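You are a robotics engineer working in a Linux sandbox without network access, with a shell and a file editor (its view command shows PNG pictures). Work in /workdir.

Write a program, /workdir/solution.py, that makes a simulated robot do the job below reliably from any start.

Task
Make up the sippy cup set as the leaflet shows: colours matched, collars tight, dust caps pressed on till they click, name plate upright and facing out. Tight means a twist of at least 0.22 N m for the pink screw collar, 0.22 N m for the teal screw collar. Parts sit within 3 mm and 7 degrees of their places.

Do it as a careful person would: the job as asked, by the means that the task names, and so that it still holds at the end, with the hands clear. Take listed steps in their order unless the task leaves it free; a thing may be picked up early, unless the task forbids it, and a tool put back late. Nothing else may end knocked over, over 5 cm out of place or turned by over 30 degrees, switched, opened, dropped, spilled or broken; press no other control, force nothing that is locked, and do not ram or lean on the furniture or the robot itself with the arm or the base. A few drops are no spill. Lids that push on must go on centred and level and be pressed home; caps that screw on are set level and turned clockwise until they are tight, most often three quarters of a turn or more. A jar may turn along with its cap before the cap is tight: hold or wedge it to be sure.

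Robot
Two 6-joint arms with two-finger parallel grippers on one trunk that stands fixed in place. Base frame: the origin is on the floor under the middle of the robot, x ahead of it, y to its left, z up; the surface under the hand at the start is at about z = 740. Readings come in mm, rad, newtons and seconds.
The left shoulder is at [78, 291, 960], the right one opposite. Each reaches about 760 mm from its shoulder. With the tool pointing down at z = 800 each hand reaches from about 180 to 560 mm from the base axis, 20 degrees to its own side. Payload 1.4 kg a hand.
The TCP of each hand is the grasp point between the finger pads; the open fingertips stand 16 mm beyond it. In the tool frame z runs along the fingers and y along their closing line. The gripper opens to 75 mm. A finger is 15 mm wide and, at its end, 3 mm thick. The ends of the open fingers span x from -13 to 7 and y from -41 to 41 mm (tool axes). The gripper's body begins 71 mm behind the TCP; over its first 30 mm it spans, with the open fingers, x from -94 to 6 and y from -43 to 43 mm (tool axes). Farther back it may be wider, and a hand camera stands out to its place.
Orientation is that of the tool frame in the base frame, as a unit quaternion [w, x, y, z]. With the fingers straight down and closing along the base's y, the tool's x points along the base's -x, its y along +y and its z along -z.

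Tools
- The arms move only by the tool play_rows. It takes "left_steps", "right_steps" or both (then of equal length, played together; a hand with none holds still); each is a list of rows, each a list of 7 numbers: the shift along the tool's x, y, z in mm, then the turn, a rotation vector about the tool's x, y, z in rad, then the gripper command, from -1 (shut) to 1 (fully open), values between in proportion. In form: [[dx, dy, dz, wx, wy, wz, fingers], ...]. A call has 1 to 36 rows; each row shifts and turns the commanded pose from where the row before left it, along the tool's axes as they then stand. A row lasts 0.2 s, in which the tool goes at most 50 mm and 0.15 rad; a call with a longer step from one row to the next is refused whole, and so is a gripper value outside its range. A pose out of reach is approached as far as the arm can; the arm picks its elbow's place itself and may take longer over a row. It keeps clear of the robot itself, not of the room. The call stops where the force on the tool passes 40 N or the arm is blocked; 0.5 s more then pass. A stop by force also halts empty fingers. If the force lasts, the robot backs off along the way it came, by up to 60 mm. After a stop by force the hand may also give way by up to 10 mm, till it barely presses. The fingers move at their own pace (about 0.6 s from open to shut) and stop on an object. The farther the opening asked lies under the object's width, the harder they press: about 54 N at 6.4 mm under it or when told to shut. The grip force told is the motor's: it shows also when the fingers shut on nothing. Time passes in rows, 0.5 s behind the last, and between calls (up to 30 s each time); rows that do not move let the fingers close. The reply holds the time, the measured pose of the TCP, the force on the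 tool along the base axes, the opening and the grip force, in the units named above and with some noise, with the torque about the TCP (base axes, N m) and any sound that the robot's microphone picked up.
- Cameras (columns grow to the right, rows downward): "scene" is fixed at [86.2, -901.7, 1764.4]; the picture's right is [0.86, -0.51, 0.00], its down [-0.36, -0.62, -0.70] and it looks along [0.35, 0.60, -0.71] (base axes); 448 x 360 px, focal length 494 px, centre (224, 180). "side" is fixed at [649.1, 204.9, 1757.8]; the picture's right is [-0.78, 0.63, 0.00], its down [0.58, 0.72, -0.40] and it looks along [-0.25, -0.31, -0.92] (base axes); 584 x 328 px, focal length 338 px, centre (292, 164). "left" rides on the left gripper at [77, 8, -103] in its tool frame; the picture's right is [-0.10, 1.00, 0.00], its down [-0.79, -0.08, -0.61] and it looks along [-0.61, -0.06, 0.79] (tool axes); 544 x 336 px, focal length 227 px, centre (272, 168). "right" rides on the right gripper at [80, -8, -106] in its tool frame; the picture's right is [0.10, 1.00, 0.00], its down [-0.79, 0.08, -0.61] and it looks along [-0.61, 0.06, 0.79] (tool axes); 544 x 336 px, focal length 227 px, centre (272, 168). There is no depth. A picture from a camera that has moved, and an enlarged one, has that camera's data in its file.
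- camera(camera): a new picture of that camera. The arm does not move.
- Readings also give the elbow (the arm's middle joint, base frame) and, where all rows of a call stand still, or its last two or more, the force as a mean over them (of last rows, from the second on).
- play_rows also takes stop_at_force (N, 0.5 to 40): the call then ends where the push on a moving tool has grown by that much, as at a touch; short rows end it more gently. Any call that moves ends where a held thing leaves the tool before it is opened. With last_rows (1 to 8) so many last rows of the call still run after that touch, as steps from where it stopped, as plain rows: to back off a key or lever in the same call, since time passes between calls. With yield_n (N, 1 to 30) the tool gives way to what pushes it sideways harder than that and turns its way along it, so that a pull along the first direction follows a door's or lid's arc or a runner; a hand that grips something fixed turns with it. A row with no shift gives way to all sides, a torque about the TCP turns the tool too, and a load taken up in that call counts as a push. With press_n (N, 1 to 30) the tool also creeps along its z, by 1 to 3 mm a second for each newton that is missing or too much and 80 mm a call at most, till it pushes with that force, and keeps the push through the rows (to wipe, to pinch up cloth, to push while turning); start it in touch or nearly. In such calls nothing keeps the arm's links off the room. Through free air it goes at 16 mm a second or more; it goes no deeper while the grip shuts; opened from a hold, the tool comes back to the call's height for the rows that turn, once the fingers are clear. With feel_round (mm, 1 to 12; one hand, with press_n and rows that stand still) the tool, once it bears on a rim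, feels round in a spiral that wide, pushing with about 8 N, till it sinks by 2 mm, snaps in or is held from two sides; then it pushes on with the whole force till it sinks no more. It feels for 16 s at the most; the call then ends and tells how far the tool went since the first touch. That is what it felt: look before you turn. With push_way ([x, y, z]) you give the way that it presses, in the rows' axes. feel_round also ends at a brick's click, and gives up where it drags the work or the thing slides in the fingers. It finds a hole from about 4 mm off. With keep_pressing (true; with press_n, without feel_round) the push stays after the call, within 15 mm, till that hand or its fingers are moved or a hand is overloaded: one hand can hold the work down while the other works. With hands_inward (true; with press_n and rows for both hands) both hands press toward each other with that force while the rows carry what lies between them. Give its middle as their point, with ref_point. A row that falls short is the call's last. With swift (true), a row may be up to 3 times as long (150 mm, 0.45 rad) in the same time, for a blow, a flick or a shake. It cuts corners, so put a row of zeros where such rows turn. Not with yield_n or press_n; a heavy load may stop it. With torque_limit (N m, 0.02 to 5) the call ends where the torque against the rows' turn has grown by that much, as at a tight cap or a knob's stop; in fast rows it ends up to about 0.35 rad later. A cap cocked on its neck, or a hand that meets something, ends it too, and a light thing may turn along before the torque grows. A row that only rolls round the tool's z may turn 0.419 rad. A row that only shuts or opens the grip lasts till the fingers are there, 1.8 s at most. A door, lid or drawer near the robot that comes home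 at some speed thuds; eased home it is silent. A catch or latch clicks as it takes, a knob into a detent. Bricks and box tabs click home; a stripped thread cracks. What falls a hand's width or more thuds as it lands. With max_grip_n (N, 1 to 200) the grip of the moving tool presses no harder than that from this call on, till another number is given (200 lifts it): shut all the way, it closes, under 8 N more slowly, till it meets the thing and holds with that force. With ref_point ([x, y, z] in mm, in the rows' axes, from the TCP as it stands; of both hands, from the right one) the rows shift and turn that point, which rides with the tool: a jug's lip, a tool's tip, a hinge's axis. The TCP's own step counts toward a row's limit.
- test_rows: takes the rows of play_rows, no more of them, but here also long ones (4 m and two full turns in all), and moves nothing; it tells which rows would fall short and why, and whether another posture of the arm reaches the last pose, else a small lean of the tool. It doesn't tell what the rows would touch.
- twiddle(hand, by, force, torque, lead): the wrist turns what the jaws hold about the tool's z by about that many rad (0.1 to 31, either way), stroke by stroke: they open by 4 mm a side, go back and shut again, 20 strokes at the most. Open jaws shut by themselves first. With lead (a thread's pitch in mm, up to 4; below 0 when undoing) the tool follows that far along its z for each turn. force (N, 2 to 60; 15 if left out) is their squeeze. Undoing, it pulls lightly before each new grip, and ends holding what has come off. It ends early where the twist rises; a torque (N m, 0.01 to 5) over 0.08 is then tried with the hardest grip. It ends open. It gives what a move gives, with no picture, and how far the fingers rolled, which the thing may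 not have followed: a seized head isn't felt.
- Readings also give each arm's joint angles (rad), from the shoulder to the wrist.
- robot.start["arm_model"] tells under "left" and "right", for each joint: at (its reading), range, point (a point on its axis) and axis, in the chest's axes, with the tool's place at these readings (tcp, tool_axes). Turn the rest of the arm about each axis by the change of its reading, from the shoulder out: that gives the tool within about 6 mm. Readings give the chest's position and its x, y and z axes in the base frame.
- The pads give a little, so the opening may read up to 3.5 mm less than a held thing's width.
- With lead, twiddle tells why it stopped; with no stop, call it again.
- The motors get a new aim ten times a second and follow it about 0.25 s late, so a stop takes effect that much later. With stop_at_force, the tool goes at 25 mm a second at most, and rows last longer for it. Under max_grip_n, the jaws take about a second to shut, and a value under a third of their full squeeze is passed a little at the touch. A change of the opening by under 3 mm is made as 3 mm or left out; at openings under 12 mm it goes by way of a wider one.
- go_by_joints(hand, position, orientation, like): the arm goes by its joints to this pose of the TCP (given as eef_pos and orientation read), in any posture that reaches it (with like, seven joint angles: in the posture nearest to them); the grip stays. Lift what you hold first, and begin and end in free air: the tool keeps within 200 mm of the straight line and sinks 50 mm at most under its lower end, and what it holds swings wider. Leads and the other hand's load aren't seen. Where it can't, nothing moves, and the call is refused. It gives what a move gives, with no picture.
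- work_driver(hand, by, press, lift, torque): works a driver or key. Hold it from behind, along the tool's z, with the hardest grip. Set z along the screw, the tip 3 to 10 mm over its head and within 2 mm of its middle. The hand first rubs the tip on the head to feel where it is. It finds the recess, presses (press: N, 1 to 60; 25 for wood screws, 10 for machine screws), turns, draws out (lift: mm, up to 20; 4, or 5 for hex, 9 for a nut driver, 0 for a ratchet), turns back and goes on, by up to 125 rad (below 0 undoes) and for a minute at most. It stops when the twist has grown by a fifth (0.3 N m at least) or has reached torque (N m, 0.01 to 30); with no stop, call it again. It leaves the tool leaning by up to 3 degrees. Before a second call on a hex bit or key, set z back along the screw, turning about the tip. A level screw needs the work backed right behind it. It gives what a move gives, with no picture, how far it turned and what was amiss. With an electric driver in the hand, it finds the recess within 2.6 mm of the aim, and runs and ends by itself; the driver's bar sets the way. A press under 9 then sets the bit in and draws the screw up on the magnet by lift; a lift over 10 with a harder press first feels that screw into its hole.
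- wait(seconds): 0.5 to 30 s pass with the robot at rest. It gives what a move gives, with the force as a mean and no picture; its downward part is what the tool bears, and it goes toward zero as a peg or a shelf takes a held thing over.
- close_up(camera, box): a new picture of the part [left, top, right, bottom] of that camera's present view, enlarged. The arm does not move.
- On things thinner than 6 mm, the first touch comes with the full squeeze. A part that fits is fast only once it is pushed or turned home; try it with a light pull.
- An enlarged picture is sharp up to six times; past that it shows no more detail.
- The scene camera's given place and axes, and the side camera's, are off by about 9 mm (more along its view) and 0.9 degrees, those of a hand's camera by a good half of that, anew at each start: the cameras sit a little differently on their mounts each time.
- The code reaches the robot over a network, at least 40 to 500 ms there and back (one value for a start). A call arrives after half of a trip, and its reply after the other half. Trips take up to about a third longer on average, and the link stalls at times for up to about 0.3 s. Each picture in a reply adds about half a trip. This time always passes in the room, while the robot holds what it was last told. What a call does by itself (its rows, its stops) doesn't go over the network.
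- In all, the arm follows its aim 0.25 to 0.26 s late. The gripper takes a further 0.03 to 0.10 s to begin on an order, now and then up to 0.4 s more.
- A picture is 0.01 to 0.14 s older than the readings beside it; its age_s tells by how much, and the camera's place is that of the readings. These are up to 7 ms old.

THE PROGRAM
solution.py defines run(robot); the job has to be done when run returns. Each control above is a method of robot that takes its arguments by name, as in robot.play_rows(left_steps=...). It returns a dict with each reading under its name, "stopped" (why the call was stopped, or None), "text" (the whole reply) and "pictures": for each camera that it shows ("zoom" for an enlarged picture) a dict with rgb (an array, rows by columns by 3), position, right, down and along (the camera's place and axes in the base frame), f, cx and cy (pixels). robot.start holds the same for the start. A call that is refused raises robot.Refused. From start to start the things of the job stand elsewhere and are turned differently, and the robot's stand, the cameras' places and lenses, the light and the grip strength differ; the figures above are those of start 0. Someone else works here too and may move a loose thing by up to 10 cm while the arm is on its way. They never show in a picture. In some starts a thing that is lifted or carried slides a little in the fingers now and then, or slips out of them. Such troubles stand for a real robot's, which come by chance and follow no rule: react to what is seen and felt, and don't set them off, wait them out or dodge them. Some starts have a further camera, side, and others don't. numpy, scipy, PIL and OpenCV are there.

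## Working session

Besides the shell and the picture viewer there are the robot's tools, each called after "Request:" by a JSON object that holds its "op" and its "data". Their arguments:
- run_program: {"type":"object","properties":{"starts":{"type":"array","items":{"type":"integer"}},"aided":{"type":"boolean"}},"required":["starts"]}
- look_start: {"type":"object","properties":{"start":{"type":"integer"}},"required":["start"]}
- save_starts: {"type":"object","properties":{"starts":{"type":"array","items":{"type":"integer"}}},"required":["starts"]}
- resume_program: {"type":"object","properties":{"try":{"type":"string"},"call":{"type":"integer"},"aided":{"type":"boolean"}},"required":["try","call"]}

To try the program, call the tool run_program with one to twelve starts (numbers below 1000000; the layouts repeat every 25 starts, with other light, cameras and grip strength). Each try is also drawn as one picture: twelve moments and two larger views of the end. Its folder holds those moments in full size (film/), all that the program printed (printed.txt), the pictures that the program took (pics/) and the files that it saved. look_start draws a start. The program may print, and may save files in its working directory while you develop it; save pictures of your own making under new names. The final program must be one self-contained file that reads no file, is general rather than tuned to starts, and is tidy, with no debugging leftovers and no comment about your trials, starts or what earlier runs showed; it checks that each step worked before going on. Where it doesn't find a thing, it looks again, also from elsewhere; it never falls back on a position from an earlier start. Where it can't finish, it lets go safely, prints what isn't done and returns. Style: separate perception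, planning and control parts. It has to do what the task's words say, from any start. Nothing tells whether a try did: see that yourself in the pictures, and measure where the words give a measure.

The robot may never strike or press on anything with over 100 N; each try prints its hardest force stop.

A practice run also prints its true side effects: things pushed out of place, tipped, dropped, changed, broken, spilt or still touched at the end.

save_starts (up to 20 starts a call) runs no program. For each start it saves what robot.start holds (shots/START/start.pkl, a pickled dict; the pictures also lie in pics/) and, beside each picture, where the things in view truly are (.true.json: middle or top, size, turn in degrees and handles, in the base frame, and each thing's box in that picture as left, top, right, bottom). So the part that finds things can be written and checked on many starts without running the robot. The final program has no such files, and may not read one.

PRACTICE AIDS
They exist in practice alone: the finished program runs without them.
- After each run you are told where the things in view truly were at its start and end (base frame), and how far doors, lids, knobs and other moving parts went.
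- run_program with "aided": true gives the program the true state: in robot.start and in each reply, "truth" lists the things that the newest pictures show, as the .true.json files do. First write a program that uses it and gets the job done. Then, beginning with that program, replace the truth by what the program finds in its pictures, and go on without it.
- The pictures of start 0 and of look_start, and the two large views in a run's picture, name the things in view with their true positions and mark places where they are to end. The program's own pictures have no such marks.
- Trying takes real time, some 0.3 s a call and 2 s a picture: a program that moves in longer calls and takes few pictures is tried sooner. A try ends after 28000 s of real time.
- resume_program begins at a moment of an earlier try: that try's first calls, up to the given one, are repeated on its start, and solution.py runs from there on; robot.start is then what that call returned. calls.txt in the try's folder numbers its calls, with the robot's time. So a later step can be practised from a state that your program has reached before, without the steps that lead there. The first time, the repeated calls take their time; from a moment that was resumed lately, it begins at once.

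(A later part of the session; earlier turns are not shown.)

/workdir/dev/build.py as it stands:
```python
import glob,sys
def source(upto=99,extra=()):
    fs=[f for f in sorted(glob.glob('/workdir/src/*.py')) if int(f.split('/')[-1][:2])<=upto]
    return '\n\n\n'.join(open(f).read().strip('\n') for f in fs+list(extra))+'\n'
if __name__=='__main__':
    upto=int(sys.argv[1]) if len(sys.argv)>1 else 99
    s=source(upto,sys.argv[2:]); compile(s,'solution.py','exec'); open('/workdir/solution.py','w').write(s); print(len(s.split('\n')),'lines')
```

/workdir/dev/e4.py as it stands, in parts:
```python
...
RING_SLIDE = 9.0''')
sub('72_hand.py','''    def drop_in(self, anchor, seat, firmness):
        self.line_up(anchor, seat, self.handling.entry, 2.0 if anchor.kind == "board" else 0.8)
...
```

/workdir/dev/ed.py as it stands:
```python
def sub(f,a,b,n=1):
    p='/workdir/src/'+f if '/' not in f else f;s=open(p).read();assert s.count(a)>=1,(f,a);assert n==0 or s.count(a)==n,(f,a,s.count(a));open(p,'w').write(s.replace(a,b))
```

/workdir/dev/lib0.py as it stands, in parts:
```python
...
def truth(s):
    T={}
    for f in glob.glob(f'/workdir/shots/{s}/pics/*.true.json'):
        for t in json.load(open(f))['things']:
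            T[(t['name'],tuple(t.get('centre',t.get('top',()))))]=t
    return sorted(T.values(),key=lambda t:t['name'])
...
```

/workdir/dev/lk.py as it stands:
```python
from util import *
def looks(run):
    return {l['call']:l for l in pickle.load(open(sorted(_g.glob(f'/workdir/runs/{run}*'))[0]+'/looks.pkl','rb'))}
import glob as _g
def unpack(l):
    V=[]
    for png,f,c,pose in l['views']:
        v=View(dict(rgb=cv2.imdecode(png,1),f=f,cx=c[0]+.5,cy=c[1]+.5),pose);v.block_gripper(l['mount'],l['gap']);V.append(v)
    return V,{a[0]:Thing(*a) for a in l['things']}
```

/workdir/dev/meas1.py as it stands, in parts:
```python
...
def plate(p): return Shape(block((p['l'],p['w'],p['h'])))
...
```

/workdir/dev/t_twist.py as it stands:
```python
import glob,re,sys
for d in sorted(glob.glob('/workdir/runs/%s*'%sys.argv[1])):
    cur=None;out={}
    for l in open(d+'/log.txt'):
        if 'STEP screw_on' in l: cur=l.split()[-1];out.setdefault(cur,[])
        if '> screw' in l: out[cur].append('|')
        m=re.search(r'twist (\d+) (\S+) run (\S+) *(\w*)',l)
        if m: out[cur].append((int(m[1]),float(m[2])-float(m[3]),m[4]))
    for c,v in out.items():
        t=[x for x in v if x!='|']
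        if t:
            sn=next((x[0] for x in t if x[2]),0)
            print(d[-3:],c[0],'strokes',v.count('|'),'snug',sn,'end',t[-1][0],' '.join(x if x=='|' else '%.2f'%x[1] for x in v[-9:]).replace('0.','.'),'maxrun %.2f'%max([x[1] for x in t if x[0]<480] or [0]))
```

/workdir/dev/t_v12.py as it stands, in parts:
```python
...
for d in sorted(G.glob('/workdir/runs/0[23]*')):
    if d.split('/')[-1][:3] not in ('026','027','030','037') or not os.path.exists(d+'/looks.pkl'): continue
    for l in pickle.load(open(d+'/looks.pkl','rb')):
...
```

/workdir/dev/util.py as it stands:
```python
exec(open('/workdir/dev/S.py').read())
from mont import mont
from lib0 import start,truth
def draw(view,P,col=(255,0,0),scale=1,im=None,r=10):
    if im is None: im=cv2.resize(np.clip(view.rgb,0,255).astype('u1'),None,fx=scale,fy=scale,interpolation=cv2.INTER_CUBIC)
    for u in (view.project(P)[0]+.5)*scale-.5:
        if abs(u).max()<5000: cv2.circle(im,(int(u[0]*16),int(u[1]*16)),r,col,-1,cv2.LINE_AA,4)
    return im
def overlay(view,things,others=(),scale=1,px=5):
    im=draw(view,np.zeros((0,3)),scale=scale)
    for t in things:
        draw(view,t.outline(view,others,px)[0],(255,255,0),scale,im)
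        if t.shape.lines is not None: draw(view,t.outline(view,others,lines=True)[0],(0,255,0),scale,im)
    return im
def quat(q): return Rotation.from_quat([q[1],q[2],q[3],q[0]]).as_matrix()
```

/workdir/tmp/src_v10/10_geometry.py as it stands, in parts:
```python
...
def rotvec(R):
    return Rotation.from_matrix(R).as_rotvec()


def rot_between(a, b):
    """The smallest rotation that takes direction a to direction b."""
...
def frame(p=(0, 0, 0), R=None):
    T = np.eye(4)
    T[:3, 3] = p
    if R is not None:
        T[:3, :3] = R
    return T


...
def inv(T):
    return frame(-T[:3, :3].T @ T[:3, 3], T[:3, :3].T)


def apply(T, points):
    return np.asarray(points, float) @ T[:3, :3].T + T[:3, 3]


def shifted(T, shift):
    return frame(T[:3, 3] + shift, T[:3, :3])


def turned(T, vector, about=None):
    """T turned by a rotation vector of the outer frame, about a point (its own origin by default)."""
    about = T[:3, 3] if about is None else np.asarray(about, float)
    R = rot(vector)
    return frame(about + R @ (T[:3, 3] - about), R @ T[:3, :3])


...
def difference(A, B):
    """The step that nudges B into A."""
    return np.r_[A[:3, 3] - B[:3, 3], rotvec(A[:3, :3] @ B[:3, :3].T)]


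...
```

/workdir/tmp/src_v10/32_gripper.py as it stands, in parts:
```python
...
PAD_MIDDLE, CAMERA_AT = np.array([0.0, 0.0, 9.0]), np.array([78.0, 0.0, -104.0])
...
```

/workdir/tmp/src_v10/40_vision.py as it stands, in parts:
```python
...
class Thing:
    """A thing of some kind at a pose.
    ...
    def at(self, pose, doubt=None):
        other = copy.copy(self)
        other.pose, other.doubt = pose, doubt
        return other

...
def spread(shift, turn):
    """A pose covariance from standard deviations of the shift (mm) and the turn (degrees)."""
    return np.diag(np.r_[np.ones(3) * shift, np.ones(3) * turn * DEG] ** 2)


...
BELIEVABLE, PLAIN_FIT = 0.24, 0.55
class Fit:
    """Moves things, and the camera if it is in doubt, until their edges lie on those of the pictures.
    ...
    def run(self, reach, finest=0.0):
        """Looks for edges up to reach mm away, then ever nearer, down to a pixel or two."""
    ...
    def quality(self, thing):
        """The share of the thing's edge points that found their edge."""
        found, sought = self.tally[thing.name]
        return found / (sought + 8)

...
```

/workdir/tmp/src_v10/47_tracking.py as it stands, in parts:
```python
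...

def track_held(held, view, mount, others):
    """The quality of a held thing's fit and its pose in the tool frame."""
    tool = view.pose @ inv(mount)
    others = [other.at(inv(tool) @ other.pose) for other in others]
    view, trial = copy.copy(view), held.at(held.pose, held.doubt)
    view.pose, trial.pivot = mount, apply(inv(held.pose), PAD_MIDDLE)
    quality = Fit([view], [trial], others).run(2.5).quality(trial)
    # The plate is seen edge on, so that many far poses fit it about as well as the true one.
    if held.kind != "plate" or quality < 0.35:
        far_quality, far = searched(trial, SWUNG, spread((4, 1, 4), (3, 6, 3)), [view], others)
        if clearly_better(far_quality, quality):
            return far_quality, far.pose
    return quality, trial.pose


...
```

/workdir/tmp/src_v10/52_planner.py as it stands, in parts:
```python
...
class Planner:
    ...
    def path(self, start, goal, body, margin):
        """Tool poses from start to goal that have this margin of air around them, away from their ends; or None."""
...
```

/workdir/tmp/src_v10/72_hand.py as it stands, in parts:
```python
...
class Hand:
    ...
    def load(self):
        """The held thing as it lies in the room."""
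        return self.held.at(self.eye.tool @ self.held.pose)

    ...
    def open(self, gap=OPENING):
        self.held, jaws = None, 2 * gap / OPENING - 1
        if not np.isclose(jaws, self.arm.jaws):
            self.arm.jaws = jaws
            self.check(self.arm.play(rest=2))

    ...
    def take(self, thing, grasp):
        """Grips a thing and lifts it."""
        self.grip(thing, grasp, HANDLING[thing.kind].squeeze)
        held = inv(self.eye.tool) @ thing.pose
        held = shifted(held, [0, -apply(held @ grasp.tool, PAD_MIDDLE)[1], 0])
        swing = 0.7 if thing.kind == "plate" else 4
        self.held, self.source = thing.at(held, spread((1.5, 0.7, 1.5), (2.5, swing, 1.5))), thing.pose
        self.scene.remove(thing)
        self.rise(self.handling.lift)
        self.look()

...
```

```bash
cd /workdir; sed -i "s/not in ('026','027','030','037')/not in ('022','023','024','025')/" dev/t_v12.py && dev/py t_v12.py; cat src/10_geometry.py | sed -n 1,110p | grep -n "^def " 
```

```text
022_start7 1022 slide [2.7 0.1 0.9] turn [ 0. -0.  0.] q 0.46->0.50 clear 6.0->4.3 foot z 782
025_start127 741 slide [-7.3  1.1  6. ] turn [ -3. -12.   2.] q 0.34->0.41 clear -1.8->-12.6 foot z 774
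025_start127 753 slide [3.6 0.3 1.5] turn [ 4. 14. -2.] q 0.26->0.58 clear 4.6->1.0 foot z 786
025_start131 1051 slide [ 2.1  2.2 -3.9] turn [ 3. -3. -1.] q 0.32->0.45 clear -2.6->-2.2 foot z 774
025_start131 1063 slide [-3.1 -1.4 10.9] turn [-3.  9.  1.] q 0.29->0.47 clear 5.0->0.6 foot z 786
025_start139 1171 slide [ 1.5  0.1 -2.4] turn [-1.  2.  1.] q 0.33->0.46 clear -8.0->-7.4 foot z 768
9:def unit(v):
14:def length(v):
18:def wrap(angle, period=2 * np.pi):
22:def rot(vector):
26:def rotvec(R):
30:def rot_between(a, b):
39:def angle_between(a, b):
43:def frame(p=(0, 0, 0), R=None):
51:def level_frame(x, y, z, yaw=0.0):
55:def inv(T):
59:def apply(T, points):
63:def shifted(T, shift):
67:def turned(T, vector, about=None):
74:def nudged(T, step):
79:def unspun(T, like):
84:def difference(A, B):
89:def heading(T):
93:def lean(T):
97:def between(A, B, share):
101:def lever(arm):
108:def pointing(position, yaw, tilt):
```

```bash
cd /workdir && cat > dev/t_v15.py <<'E'
from lk import *
DATA=pickle.load(open('/workdir/tmp/plates.pkl','rb'))
def pinched(pose):
    normal = pose[:3, 1]
    pose = turned(pose, rotvec(rot_between(normal, np.sign(normal[1]) * np.array([0, 1., 0]))), PAD_MIDDLE)
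    return shifted(pose, [0, -pose[1, 3], 0])
def corners(p):
    end=np.sign(apply(inv(p),CAMERA_AT)[0]);return apply(p,np.array([[end*45,0,0],[-end*45,0,0],[0,0,38.]]))
PRE={}
for n,L in DATA.items():
    PRE[n]=[]
    for l in L:
        V,T=unpack(l);v=V[0];tool=v.pose@inv(l['mount']);v.pose=l['mount'];PRE[n].append((v,[o.at(inv(tool)@o.pose) for o in T.values()],tool))
def trial(name,flat,reach,doubt,show=()):
    lat=[];far=[];drift=[];Q=[];worst={}
    for n,L in DATA.items():
        p0=p=L[0]['held'][4];Y=[];X=[]
        for k,(l,(v,others,tool)) in enumerate(zip(L,PRE[n])):
            if k and l['call']-L[k-1]['call']>15: break
            t=Thing('plate','plate',pinched(p) if flat else p,doubt);t.pivot=apply(inv(p),PAD_MIDDLE)
            q=Fit([v],[t],others).run(reach).quality(t);p=t.pose;Q.append(q);c=corners(p);Y.append(c[:2,1]);X.append((c-corners(p0))[0,[0,2]])
        Y=np.array(Y);X=np.array(X);m=np.median(Y,0);lat+=list(abs(Y[:,0]-m[0]));far+=list(abs(Y[:,1]));drift+=list(np.linalg.norm(X,axis=1));worst[n[-3:]]=abs(Y[:,0]-.2).max()
        if n[-3:] in show: print('   ',n[-3:],Y[:,0].round(1),np.round(Q[-len(Y):],2),X[-1].round(1))
    P=lambda a:np.percentile(a,[50,90,99,100]).round(2)
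    print(name.ljust(16),'near',P(lat),'far',P(far),'inplane',P(drift),'q low',np.percentile(Q,[0,1,5,50]).round(2),sorted(worst,key=lambda k:-worst[k])[:4],flush=True)
S=('201','205','180')
trial('old',0,2.5,spread((1.5,.7,1.5),(2.5,.7,1.5)),S)
trial('flat 2.5',1,2.5,spread((1.5,.7,1.5),(2.5,.7,1.5)))
trial('flat 1.5',1,1.5,spread((1.5,.7,1.5),(2.5,.7,1.5)),S)
trial('flat 1.5 tight',1,1.5,spread((1,.3,1),(.4,.5,.3)),S)
trial('flat 2.5 tight',1,2.5,spread((1,.3,1),(.4,.5,.3)))
trial('flat 1.5 tighter',1,1.5,spread((.7,.2,.7),(.2,.5,.2)),S)
trial('flat 1 tight',1,1.,spread((1,.3,1),(.4,.5,.3)),S)
E
time dev/py t_v15.py | sed 's/  */ /g'
```

```text
dev/py: line 3: 14375 Killed                     PYTHONPATH=/workdir/dev:$PYTHONPATH python3 "$@"

real	8m21.186s
user	0m7.980s
sys	3m29.407s
```

```bash
cd /workdir; free -m | head -2; ls -la tmp/plates.pkl; cat > dev/t_v15.py <<'E'
from lk import *
DATA=pickle.load(open('/workdir/tmp/plates.pkl','rb'))
def pinched(pose):
    normal = pose[:3, 1]
    pose = turned(pose, rotvec(rot_between(normal, np.sign(normal[1]) * np.array([0, 1., 0]))), PAD_MIDDLE)
    return shifted(pose, [0, -pose[1, 3], 0])
def corners(p):
    end=np.sign(apply(inv(p),CAMERA_AT)[0]);return apply(p,np.array([[end*45,0,0],[-end*45,0,0],[0,0,38.]]))
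wide=spread((1.5,.7,1.5),(2.5,.7,1.5));tight=spread((1,.3,1),(.4,.5,.3));tighter=spread((.7,.2,.7),(.2,.5,.2))
VAR={'old':(0,2.5,wide),'flat 2.5':(1,2.5,wide),'flat 1.5':(1,1.5,wide),'1.5 tight':(1,1.5,tight),'2.5 tight':(1,2.5,tight),'1.5 tighter':(1,1.5,tighter),'1 tight':(1,1.,tight)}
R={k:dict(lat=[],far=[],drift=[],Q=[],worst={}) for k in VAR}
for n,L in DATA.items():
    PRE=[]
    for k,l in enumerate(L[:14]):
        if k and l['call']-L[k-1]['call']>15: break
        l=dict(l,views=l['views'][:1]);V,T=unpack(l);v=V[0];tool=v.pose@inv(l['mount']);v.pose=l['mount'];PRE.append((v,[o.at(inv(tool)@o.pose) for o in T.values()]))
    for name,(flat,reach,doubt) in VAR.items():
        p0=p=L[0]['held'][4];Y=[];X=[];r=R[name]
        for v,others in PRE:
            t=Thing('plate','plate',pinched(p) if flat else p,doubt);t.pivot=apply(inv(p),PAD_MIDDLE)
            q=Fit([v],[t],others).run(reach).quality(t);p=t.pose;r['Q'].append(q);c=corners(p);Y.append(c[:2,1]);X.append((c-corners(p0))[0,[0,2]])
        Y=np.array(Y);X=np.array(X);m=np.median(Y,0);r['lat']+=list(abs(Y[:,0]-m[0]));r['far']+=list(abs(Y[:,1]));r['drift']+=list(np.linalg.norm(X,axis=1));r['worst'][n[-3:]]=abs(Y[:,0]-.2).max()
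        if n[-3:] in('201','205','180') and name in('old','flat 1.5','1.5 tight','1.5 tighter'): print(n[-3:],name,Y[:,0].round(1),np.round(r['Q'][-len(Y):],2).min(),X[-1].round(1),flush=True)
P=lambda a:np.percentile(a,[50,90,99,100]).round(2)
for name,r in R.items(): print(name.ljust(16),'near',P(r['lat']),'far',P(r['far']),'inplane',P(r['drift']),'q low',np.percentile(r['Q'],[0,1,5,50]).round(2),sorted(r['worst'],key=lambda k:-r['worst'][k])[:4],flush=True)
E
time timeout 400 dev/py t_v15.py | sed 's/  */ /g'
```

```text
               total        used        free      shared  buff/cache   available
Mem:            3984         334        3688          13         171        3650
-rw-r--r-- 1 agent agent 300466173 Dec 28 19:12 tmp/plates.pkl
180 old [-0.2 -0.6 -1.3 -2. -3.1 -2. -0.9 -0. 0. 0.2] 0.3 [ 0.5 -0.4]
180 flat 1.5 [0.1 0. 0.1 0.1 0.2 0.1 0.1 0. 0.1 0.3] 0.41 [0.3 0.5]
180 1.5 tight [ 0.1 0.1 0.1 0. 0.1 0.1 0.1 -0. 0.1 0.1] 0.4 [0.4 0. ]
180 1.5 tighter [ 0.1 0.1 0.1 0. 0.1 0.1 0.1 -0. 0.1 0.1] 0.4 [ 0.5 -0.1]
201 old [-0.8 -1. -1.2 -2.5 -2.3 -1.3 -0.4 0.4 0.1 0.1 -0.4 -1.5 -1.6 -2.7] 0.26 [ 2.3 -0.5]
201 flat 1.5 [0.4 0.3 0.3 0.4 0.2 0.3 0.3 0.4 0.1 0.1 0.4 0.3 0.3 0.4] 0.4 [ 0.5 -0.3]
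201 1.5 tight [0.4 0.3 0.3 0.3 0.2 0.3 0.3 0.4 0.1 0.1 0.4 0.3 0.3 0.4] 0.36 [ 0.6 -0.9]
201 1.5 tighter [0.4 0.3 0.3 0.3 0.2 0.3 0.3 0.3 0.3 0.2 0.3 0.3 0.3 0.3] 0.33 [ 0.8 -1.1]
205 old [-1.4 -2.2 -2.6 -3.2 -1.8 -0.8 -0.9 -0.4 -0.4 -0.5 -0.3 -0.3] 0.29 [-0.5 0.9]
205 flat 1.5 [-0.4 -0.4 -0.5 -0.4 -0.4 -0.2 0.2 -0.3 -0.4 -0.5 -0.3 -0.3] 0.34 [-0.7 1.3]
205 1.5 tight [-0.3 -0.3 -0.4 -0.3 -0.3 -0.1 -0.1 -0.2 -0.2 -0.3 -0.1 -0.1] 0.35 [-1.9 2.7]
205 1.5 tighter [-0.3 -0.3 -0.3 -0.2 -0.2 -0.1 -0.1 -0.1 -0.1 -0.3 -0.1 -0. ] 0.33 [-2.2 3. ]
old near [0.07 0.37 1.46 2.36] far [0.21 1.35 3.79 4.72] inplane [0.93 2.46 5.23 7.13] q low [0.26 0.34 0.4 0.57] ['205', '180', '201', '203']
flat 2.5 near [0.06 0.21 0.65 0.93] far [0.19 0.76 1.71 2.14] inplane [0.81 1.98 5.15 6.76] q low [0.34 0.37 0.42 0.56] ['205', '142', '204', '202']
flat 1.5 near [0.06 0.18 0.49 0.73] far [0.19 0.64 1.51 1.76] inplane [0.83 1.93 5.11 6.11] q low [0.18 0.36 0.41 0.56] ['142', '141', '153', '205']
1.5 tight near [0.04 0.15 0.32 0.46] far [0.12 0.38 0.77 1. ] inplane [0.79 1.78 4.45 6.62] q low [0.34 0.36 0.41 0.55] ['141', '142', '205', '209']
2.5 tight near [0.04 0.17 0.44 0.77] far [0.12 0.39 0.98 1.8 ] inplane [0.79 1.78 4.52 6.84] q low [0.3 0.35 0.41 0.56] ['205', '202', '204', '142']
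1.5 tighter near [0.04 0.12 0.25 0.45] far [0.08 0.21 0.38 0.55] inplane [0.78 2.08 4.94 7.61] q low [0.21 0.34 0.4 0.55] ['205', '142', '209', '190']
1 tight near [0.05 0.16 0.35 0.49] far [0.12 0.34 0.7 0.86] inplane [0.77 1.75 3.72 3.98] q low [0.13 0.23 0.39 0.55] ['142', '205', '209', '141']
real	0m44.027s
user	0m40.515s
sys	0m1.180s
```

```bash
cd /workdir && cat > tmp/e1.py <<'E'
import sys;sys.path.insert(0,'/workdir/dev')
from ed import sub
sub('47_tracking.py','''def track_held(held, view, mount, others):
    """The quality of a held thing's fit and its pose in the tool frame."""
    tool = view.pose @ inv(mount)
    others = [other.at(inv(tool) @ other.pose) for other in others]
    view, trial = copy.copy(view), held.at(held.pose, held.doubt)
    view.pose, trial.pivot = mount, apply(inv(held.pose), PAD_MIDDLE)
    quality = Fit([view], [trial], others).run(2.5).quality(trial)
    # The plate is seen edge on, so that many far poses fit it about as well as the true one.
    if held.kind != "plate" or quality < 0.35:
''','''def pinched(plate):
    """A held plate set flat between the pads, which leave it free only in its own plane."""
    normal = plate.pose[:3, 1]
    pose = turned(plate.pose, rotvec(rot_between(normal, np.sign(normal) * [0, 1, 0])), PAD_MIDDLE)
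    return plate.at(shifted(pose, [0, -pose[1, 3], 0]), spread((1, 0.35, 1), (0.5, 0.5, 0.4)))


def track_held(held, view, mount, others):
    """The quality of a held thing's fit and its pose in the tool frame.

    The plate is seen edge on, so that a slot behind it and many far poses fit about as well as the truth.
    """
    tool, flat = view.pose @ inv(mount), held.kind == "plate"
    others = [other.at(inv(tool) @ other.pose) for other in others]
    view, trial = copy.copy(view), pinched(held) if flat else held.at(held.pose, spread((1.5, 0.7, 1.5), (2.5, 4, 1.5)))
    view.pose, trial.pivot = mount, apply(inv(held.pose), PAD_MIDDLE)
    quality = Fit([view], [trial], others).run(1.5 if flat else 2.5).quality(trial)
    if not flat or quality < BELIEVABLE:
''')
sub('72_hand.py','''        swing = 0.7 if thing.kind == "plate" else 4
        self.held, self.source = thing.at(held, spread((1.5, 0.7, 1.5), (2.5, swing, 1.5))), thing.pose
''','''        self.held, self.source = thing.at(held), thing.pose
''')
E
python3 tmp/e1.py; grep -n "held.doubt\|\.held\b" src/*.py | grep -v "self.held\b.*self.held" | head -40; sed -n 28,40p src/10_geometry.py; cat src/74_skills.py
```

```text
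src/72_hand.py:20:        self.grasp = self.handling = self.held = self.source = None
src/72_hand.py:29:        if not self.eye.look(target, self.held, steps, spot):
src/72_hand.py:39:        if self.held and self.arm.gap < 0.6 * self.grip_gap:
src/72_hand.py:81:        self.held, jaws = None, 2 * gap / OPENING - 1
src/72_hand.py:132:        self.held, self.source = thing.at(held), thing.pose
src/72_hand.py:141:        kind = self.held.kind
src/72_hand.py:143:        holds = [self.grasp.as_held(self.held.pose @ level_frame(0, 0, 0, yaw)) for yaw in yaws]
src/72_hand.py:144:        thing = self.held.at(shifted(pose, UP * self.handling.drop))
src/72_hand.py:150:        return shifted(anchor.pose @ seat, UP * height) @ inv(self.held.pose)
src/72_hand.py:161:            askew = length(miss[3:5] if self.held.kind in ROUND else miss[3:])
src/72_hand.py:165:                raise Mishap(f"the {self.held.name} has swung round in the fingers")
src/72_hand.py:202:        end = np.sign(apply(inv(self.held.pose), CAMERA_AT)[0])
src/72_hand.py:218:        cost, self.held.pose = self.best_hold(anchor.pose @ seat)
src/72_hand.py:220:            raise Mishap(f"the {self.held.name} cannot be set down as it is held")
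src/72_hand.py:224:        drop = RING_SLIDE if (self.held.kind, anchor.kind) == ("ring", "cup") else self.handling.drop
src/72_hand.py:226:            (self.slot_in if self.held.kind == "plate" else self.drop_in)(anchor, seat, drop, firmness)
src/72_hand.py:230:                thing = self.held.at(anchor.pose @ seat, spread(1.5, 3))
src/72_hand.py:235:        raise self.failure(self.eye.tool, f"the {self.held.name} will not go home")
src/80_job.py:190:            if hand.held:
src/80_job.py:193:            if hand.held:
src/80_job.py:197:                        if hand.held:
src/80_job.py:200:                if hand.held:


def rot_between(a, b):
    """The smallest rotation that takes direction a to direction b."""
    a, b = unit(a), unit(b)
    axis = np.cross(a, b)
    if length(axis) < 1e-6 and a @ b < 0:
        axis = np.cross(a, [0.6, 0.8, 0.01]) * 1e-9
    return rot(axis / (length(axis) + 1e-30) * np.arctan2(length(axis), a @ b))


def angle_between(a, b):
    return float(np.arccos(np.clip(unit(a) @ unit(b), -1, 1)))
# ======================================================================
# Control: screwing a collar down, turning a ring and pressing a cap on.
# ======================================================================

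TIGHT_TWIST = 0.22
STROKE = 150 * DEG
# The collar runs down under a light press. Under the hard one, the cup's foot takes more than the tight twist.
LIGHT_PRESS, HARD_PRESS, CAP_PRESS = 14.0, 31.0, 36.0


class Thread:
    """What has been felt while screwing one collar down. Twists count from that of free running."""

    RUN_IN, LONGEST_RUN = 120 * DEG, 620 * DEG

    def __init__(self):
        self.angle, self.running, self.twists = 0.0, [], []

    def note(self, step, twist):
        self.angle += step
        if self.angle <= self.RUN_IN:
            self.running.append(twist)
        else:
            self.twists.append(twist - np.median(self.running))

    @property
    def snug(self):
        return self.angle > self.LONGEST_RUN or max(self.twists, default=0) > 0.6 * TIGHT_TWIST

    @property
    def tight(self):
        twists = np.array(self.twists) / TIGHT_TWIST
        return np.sum(twists > 1.3) >= 3 or np.any(twists > 2.0)


def screw(hand, collar, grasp, angle, thread):
    """One clockwise stroke on a collar, pressing it down so that the cup stays. It ends early when it is tight."""
    hand.grip(collar, grasp, 45)
    arm, start, axis, turn = hand.arm, hand.eye.tool, collar.middle, 0.0

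    def tool():
        return shifted(turned(start, -UP * turn, axis), -UP * THREAD_PITCH * turn / (2 * np.pi))

    with arm.touching():
        waited, stopped = 0, None
        while turn < angle and not (thread.tight or stopped):
            press, step = (HARD_PRESS, 4 * DEG) if thread.snug else (LIGHT_PRESS, 10 * DEG)
            waited = waited + 1 if arm.force[2] < press - 5 and waited < 5 else 0
            step = 0.0 if waited else min(step, angle - turn)
            turn += step
            stopped = arm.bear(hand.eye.reading_for(tool()), press, torque_limit=0.6)
            if step:
                thread.note(step, arm.moment[2] + np.cross((hand.eye.tool[:3, 3] - axis) / 1000, arm.force)[2])
    hand.follow([tool()], 5.0)
    hand.withdraw()


def swivel(hand, ring, grasp, angle):
    """Turns a ring on its cup."""
    hand.grip(ring, grasp, 10)
    angles = np.linspace(0, angle, int(abs(angle) / (8 * DEG)) + 2)[1:]
    tools = [turned(hand.eye.tool, UP * a, ring.middle) for a in angles]
    hand.follow(tools, 8.0)
    hand.glide(tools[-1])
    hand.withdraw()


def press_on(hand, cap, poke):
    """Presses a cap down with shut fingertips, ever harder, until it clicks."""
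    hand.approach(cap, poke)
    arm, clicks, over = hand.arm, hand.arm.clicks, hand.eye.tool
    with arm.touching():
        for _ in range(30):
            if arm.bear(hand.eye.reading_for(over), CAP_PRESS) or arm.clicks > clicks:
                break
        else:
            arm.go([shifted(arm.reading, -6 * UP)], pace=6.0)
    hand.follow([over], 8.0)
    hand.withdraw()
```

```bash
cd /workdir && cat > tmp/e1.py <<'E'
import sys;sys.path.insert(0,'/workdir/dev')
from ed import sub
sub('47_tracking.py','''    view, trial = copy.copy(view), pinched(held) if flat else held.at(held.pose, spread((1.5, 0.7, 1.5), (2.5, 4, 1.5)))
    view.pose, trial.pivot = mount, apply(inv(held.pose), PAD_MIDDLE)
''','''    trial = pinched(held) if flat else held.at(held.pose, spread((1.5, 0.7, 1.5), (2.5, 4, 1.5)))
    view = copy.copy(view)
    view.pose, trial.pivot = mount, apply(inv(held.pose), PAD_MIDDLE)
''')
E
python3 tmp/e1.py; awk 'length>120' src/*.py; cat > dev/t_v16.py <<'E'
from lk import *
DATA=pickle.load(open('/workdir/tmp/plates.pkl','rb'))
for n in [k for k in DATA if k[-3:] in('201','205','180','141','203','149')]:
    L=DATA[n];h=Thing('plate','plate',L[0]['held'][4],None,'purple');p0=h.pose;o=[]
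    for k,l in enumerate(L[:14]):
        if k and l['call']-L[k-1]['call']>15: break
        V,T=unpack(dict(l,views=l['views'][:1]));q,h.pose=track_held(h,V[0],l['mount'],T.values());o.append(q)
    print(n,np.round(o,2),difference(h.pose,p0)*[1,1,1,57,57,57])
E
dev/py t_v16.py; dev/py t_twist.py 037 | cut -c1-150
```

```text
026_start141 [0.75 0.73 0.73 0.75 0.75 0.75 0.7  0.6  0.54 0.53 0.65 0.71 0.73 0.76] [ 0.67 -0.03 -0.11  0.04  0.59 -0.  ]
026_start149 [0.51 0.53 0.46 0.4  0.51 0.46 0.41 0.37 0.38 0.41 0.43] [-1.25  0.39  0.02 -0.05  0.07  0.58]
030_start180 [0.48 0.56 0.56 0.52 0.56 0.59 0.55 0.48 0.5  0.4 ] [ 0.44  0.21  0.2  -0.11  0.14  0.27]
037_start201 [0.46 0.52 0.55 0.5  0.46 0.47 0.5  0.54 0.37 0.41 0.42 0.49 0.49 0.46] [ 0.55  0.41 -0.65 -0.18 -0.05  0.39]
037_start203 [0.74 0.56 0.59 0.58 0.55 0.59 0.5  0.41] [-0.39 -0.1  -0.85  0.22 -0.09  0.11]
037_start205 [0.39 0.55 0.5  0.46 0.48 0.46 0.34 0.5  0.52 0.46 0.54 0.41] [-1.49  0.08  1.51 -0.22 -0.46  0.11]
200 t strokes 4 snug 570 end 600 .16 .12 .26 .21 .26 .20 .32 .32 .34 maxrun 0.08
200 p strokes 5 snug 620 end 648 .04 .18 .13 .21 .22 .20 .38 .31 .30 maxrun 0.09
201 t strokes 5 snug 621 end 637 -.04 | .08 .06 .00 .22 .29 .35 .39 maxrun 0.06
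201 p strokes 6 snug 609 end 637 .14 | .01 .13 .33 .22 .19 .30 .39 maxrun 0.06
202 t strokes 5 snug 585 end 605 .07 .12 .10 .16 -.12 .09 .40 .32 .31 maxrun 0.05
202 p strokes 6 snug 582 end 594 .07 .03 -.01 | .12 .21 .37 .36 .31 maxrun 0.06
203 t strokes 5 snug 566 end 590 .07 .13 .20 .28 .35 .32 .26 .25 .34 maxrun 0.07
203 p strokes 7 snug 612 end 632 -.02 .10 .13 .14 .35 .32 .25 .27 .35 maxrun 0.08
204 t strokes 5 snug 565 end 581 | .04 .01 .08 .14 .23 .31 .39 .36 maxrun 0.04
204 p strokes 5 snug 565 end 585 -.02 -.04 .11 .13 .23 .38 .24 .37 .35 maxrun 0.06
205 t strokes 5 snug 567 end 583 .01 -.01 .11 .08 .15 .27 .38 .34 .34 maxrun 0.06
205 p strokes 6 snug 566 end 590 .06 .07 .15 .24 .28 .25 .35 .36 .33 maxrun 0.04
206 t strokes 5 snug 592 end 616 .03 .06 .16 .28 .19 .37 .27 .42 .32 maxrun 0.05
206 p strokes 6 snug 562 end 594 | .10 .18 .30 .28 .28 .25 .38 .42 maxrun 0.06
207 t strokes 4 snug 560 end 576 .02 -.01 .03 .06 .17 .29 .31 .23 .29 maxrun 0.07
207 p strokes 4 snug 550 end 586 .19 .25 .25 .34 .17 .12 .16 .41 .43 maxrun 0.06
208 t strokes 5 snug 570 end 628 .24 | .22 .31 .27 .27 .24 .27 .31 maxrun 0.04
208 p strokes 4 snug 570 end 598 .11 .14 .29 .27 .32 .25 .21 .37 .35 maxrun 0.06
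209 t strokes 5 snug 630 end 650 | .06 .09 .10 .12 .22 .29 .35 .31 maxrun 0.08
209 p strokes 5 snug 560 end 648 .23 .27 .22 .18 .25 .19 .41 .31 .34 maxrun 0.07
222 t strokes 4 snug 550 end 598 .25 .22 .31 .35 .25 .21 .18 .20 .30 maxrun 0.04
222 p strokes 5 snug 630 end 678 .28 .32 .24 .27 .20 .25 .13 .18 .39 maxrun 0.02
263 t strokes 4 snug 560 end 580 .03 .03 .02 .15 .25 .29 .30 .25 .37 maxrun 0.08
263 p strokes 4 snug 560 end 584 -.02 .07 .20 .35 .27 .26 .22 .32 .33 maxrun 0.08
```

```bash
cd /workdir && cp -r src tmp/src_v11 && python3 dev/build.py 99 dev/x_dbg.py && df -h /workdir | tail -1
```

```text
2766 lines
/dev/vda        252G   22G   60G  27% /
```

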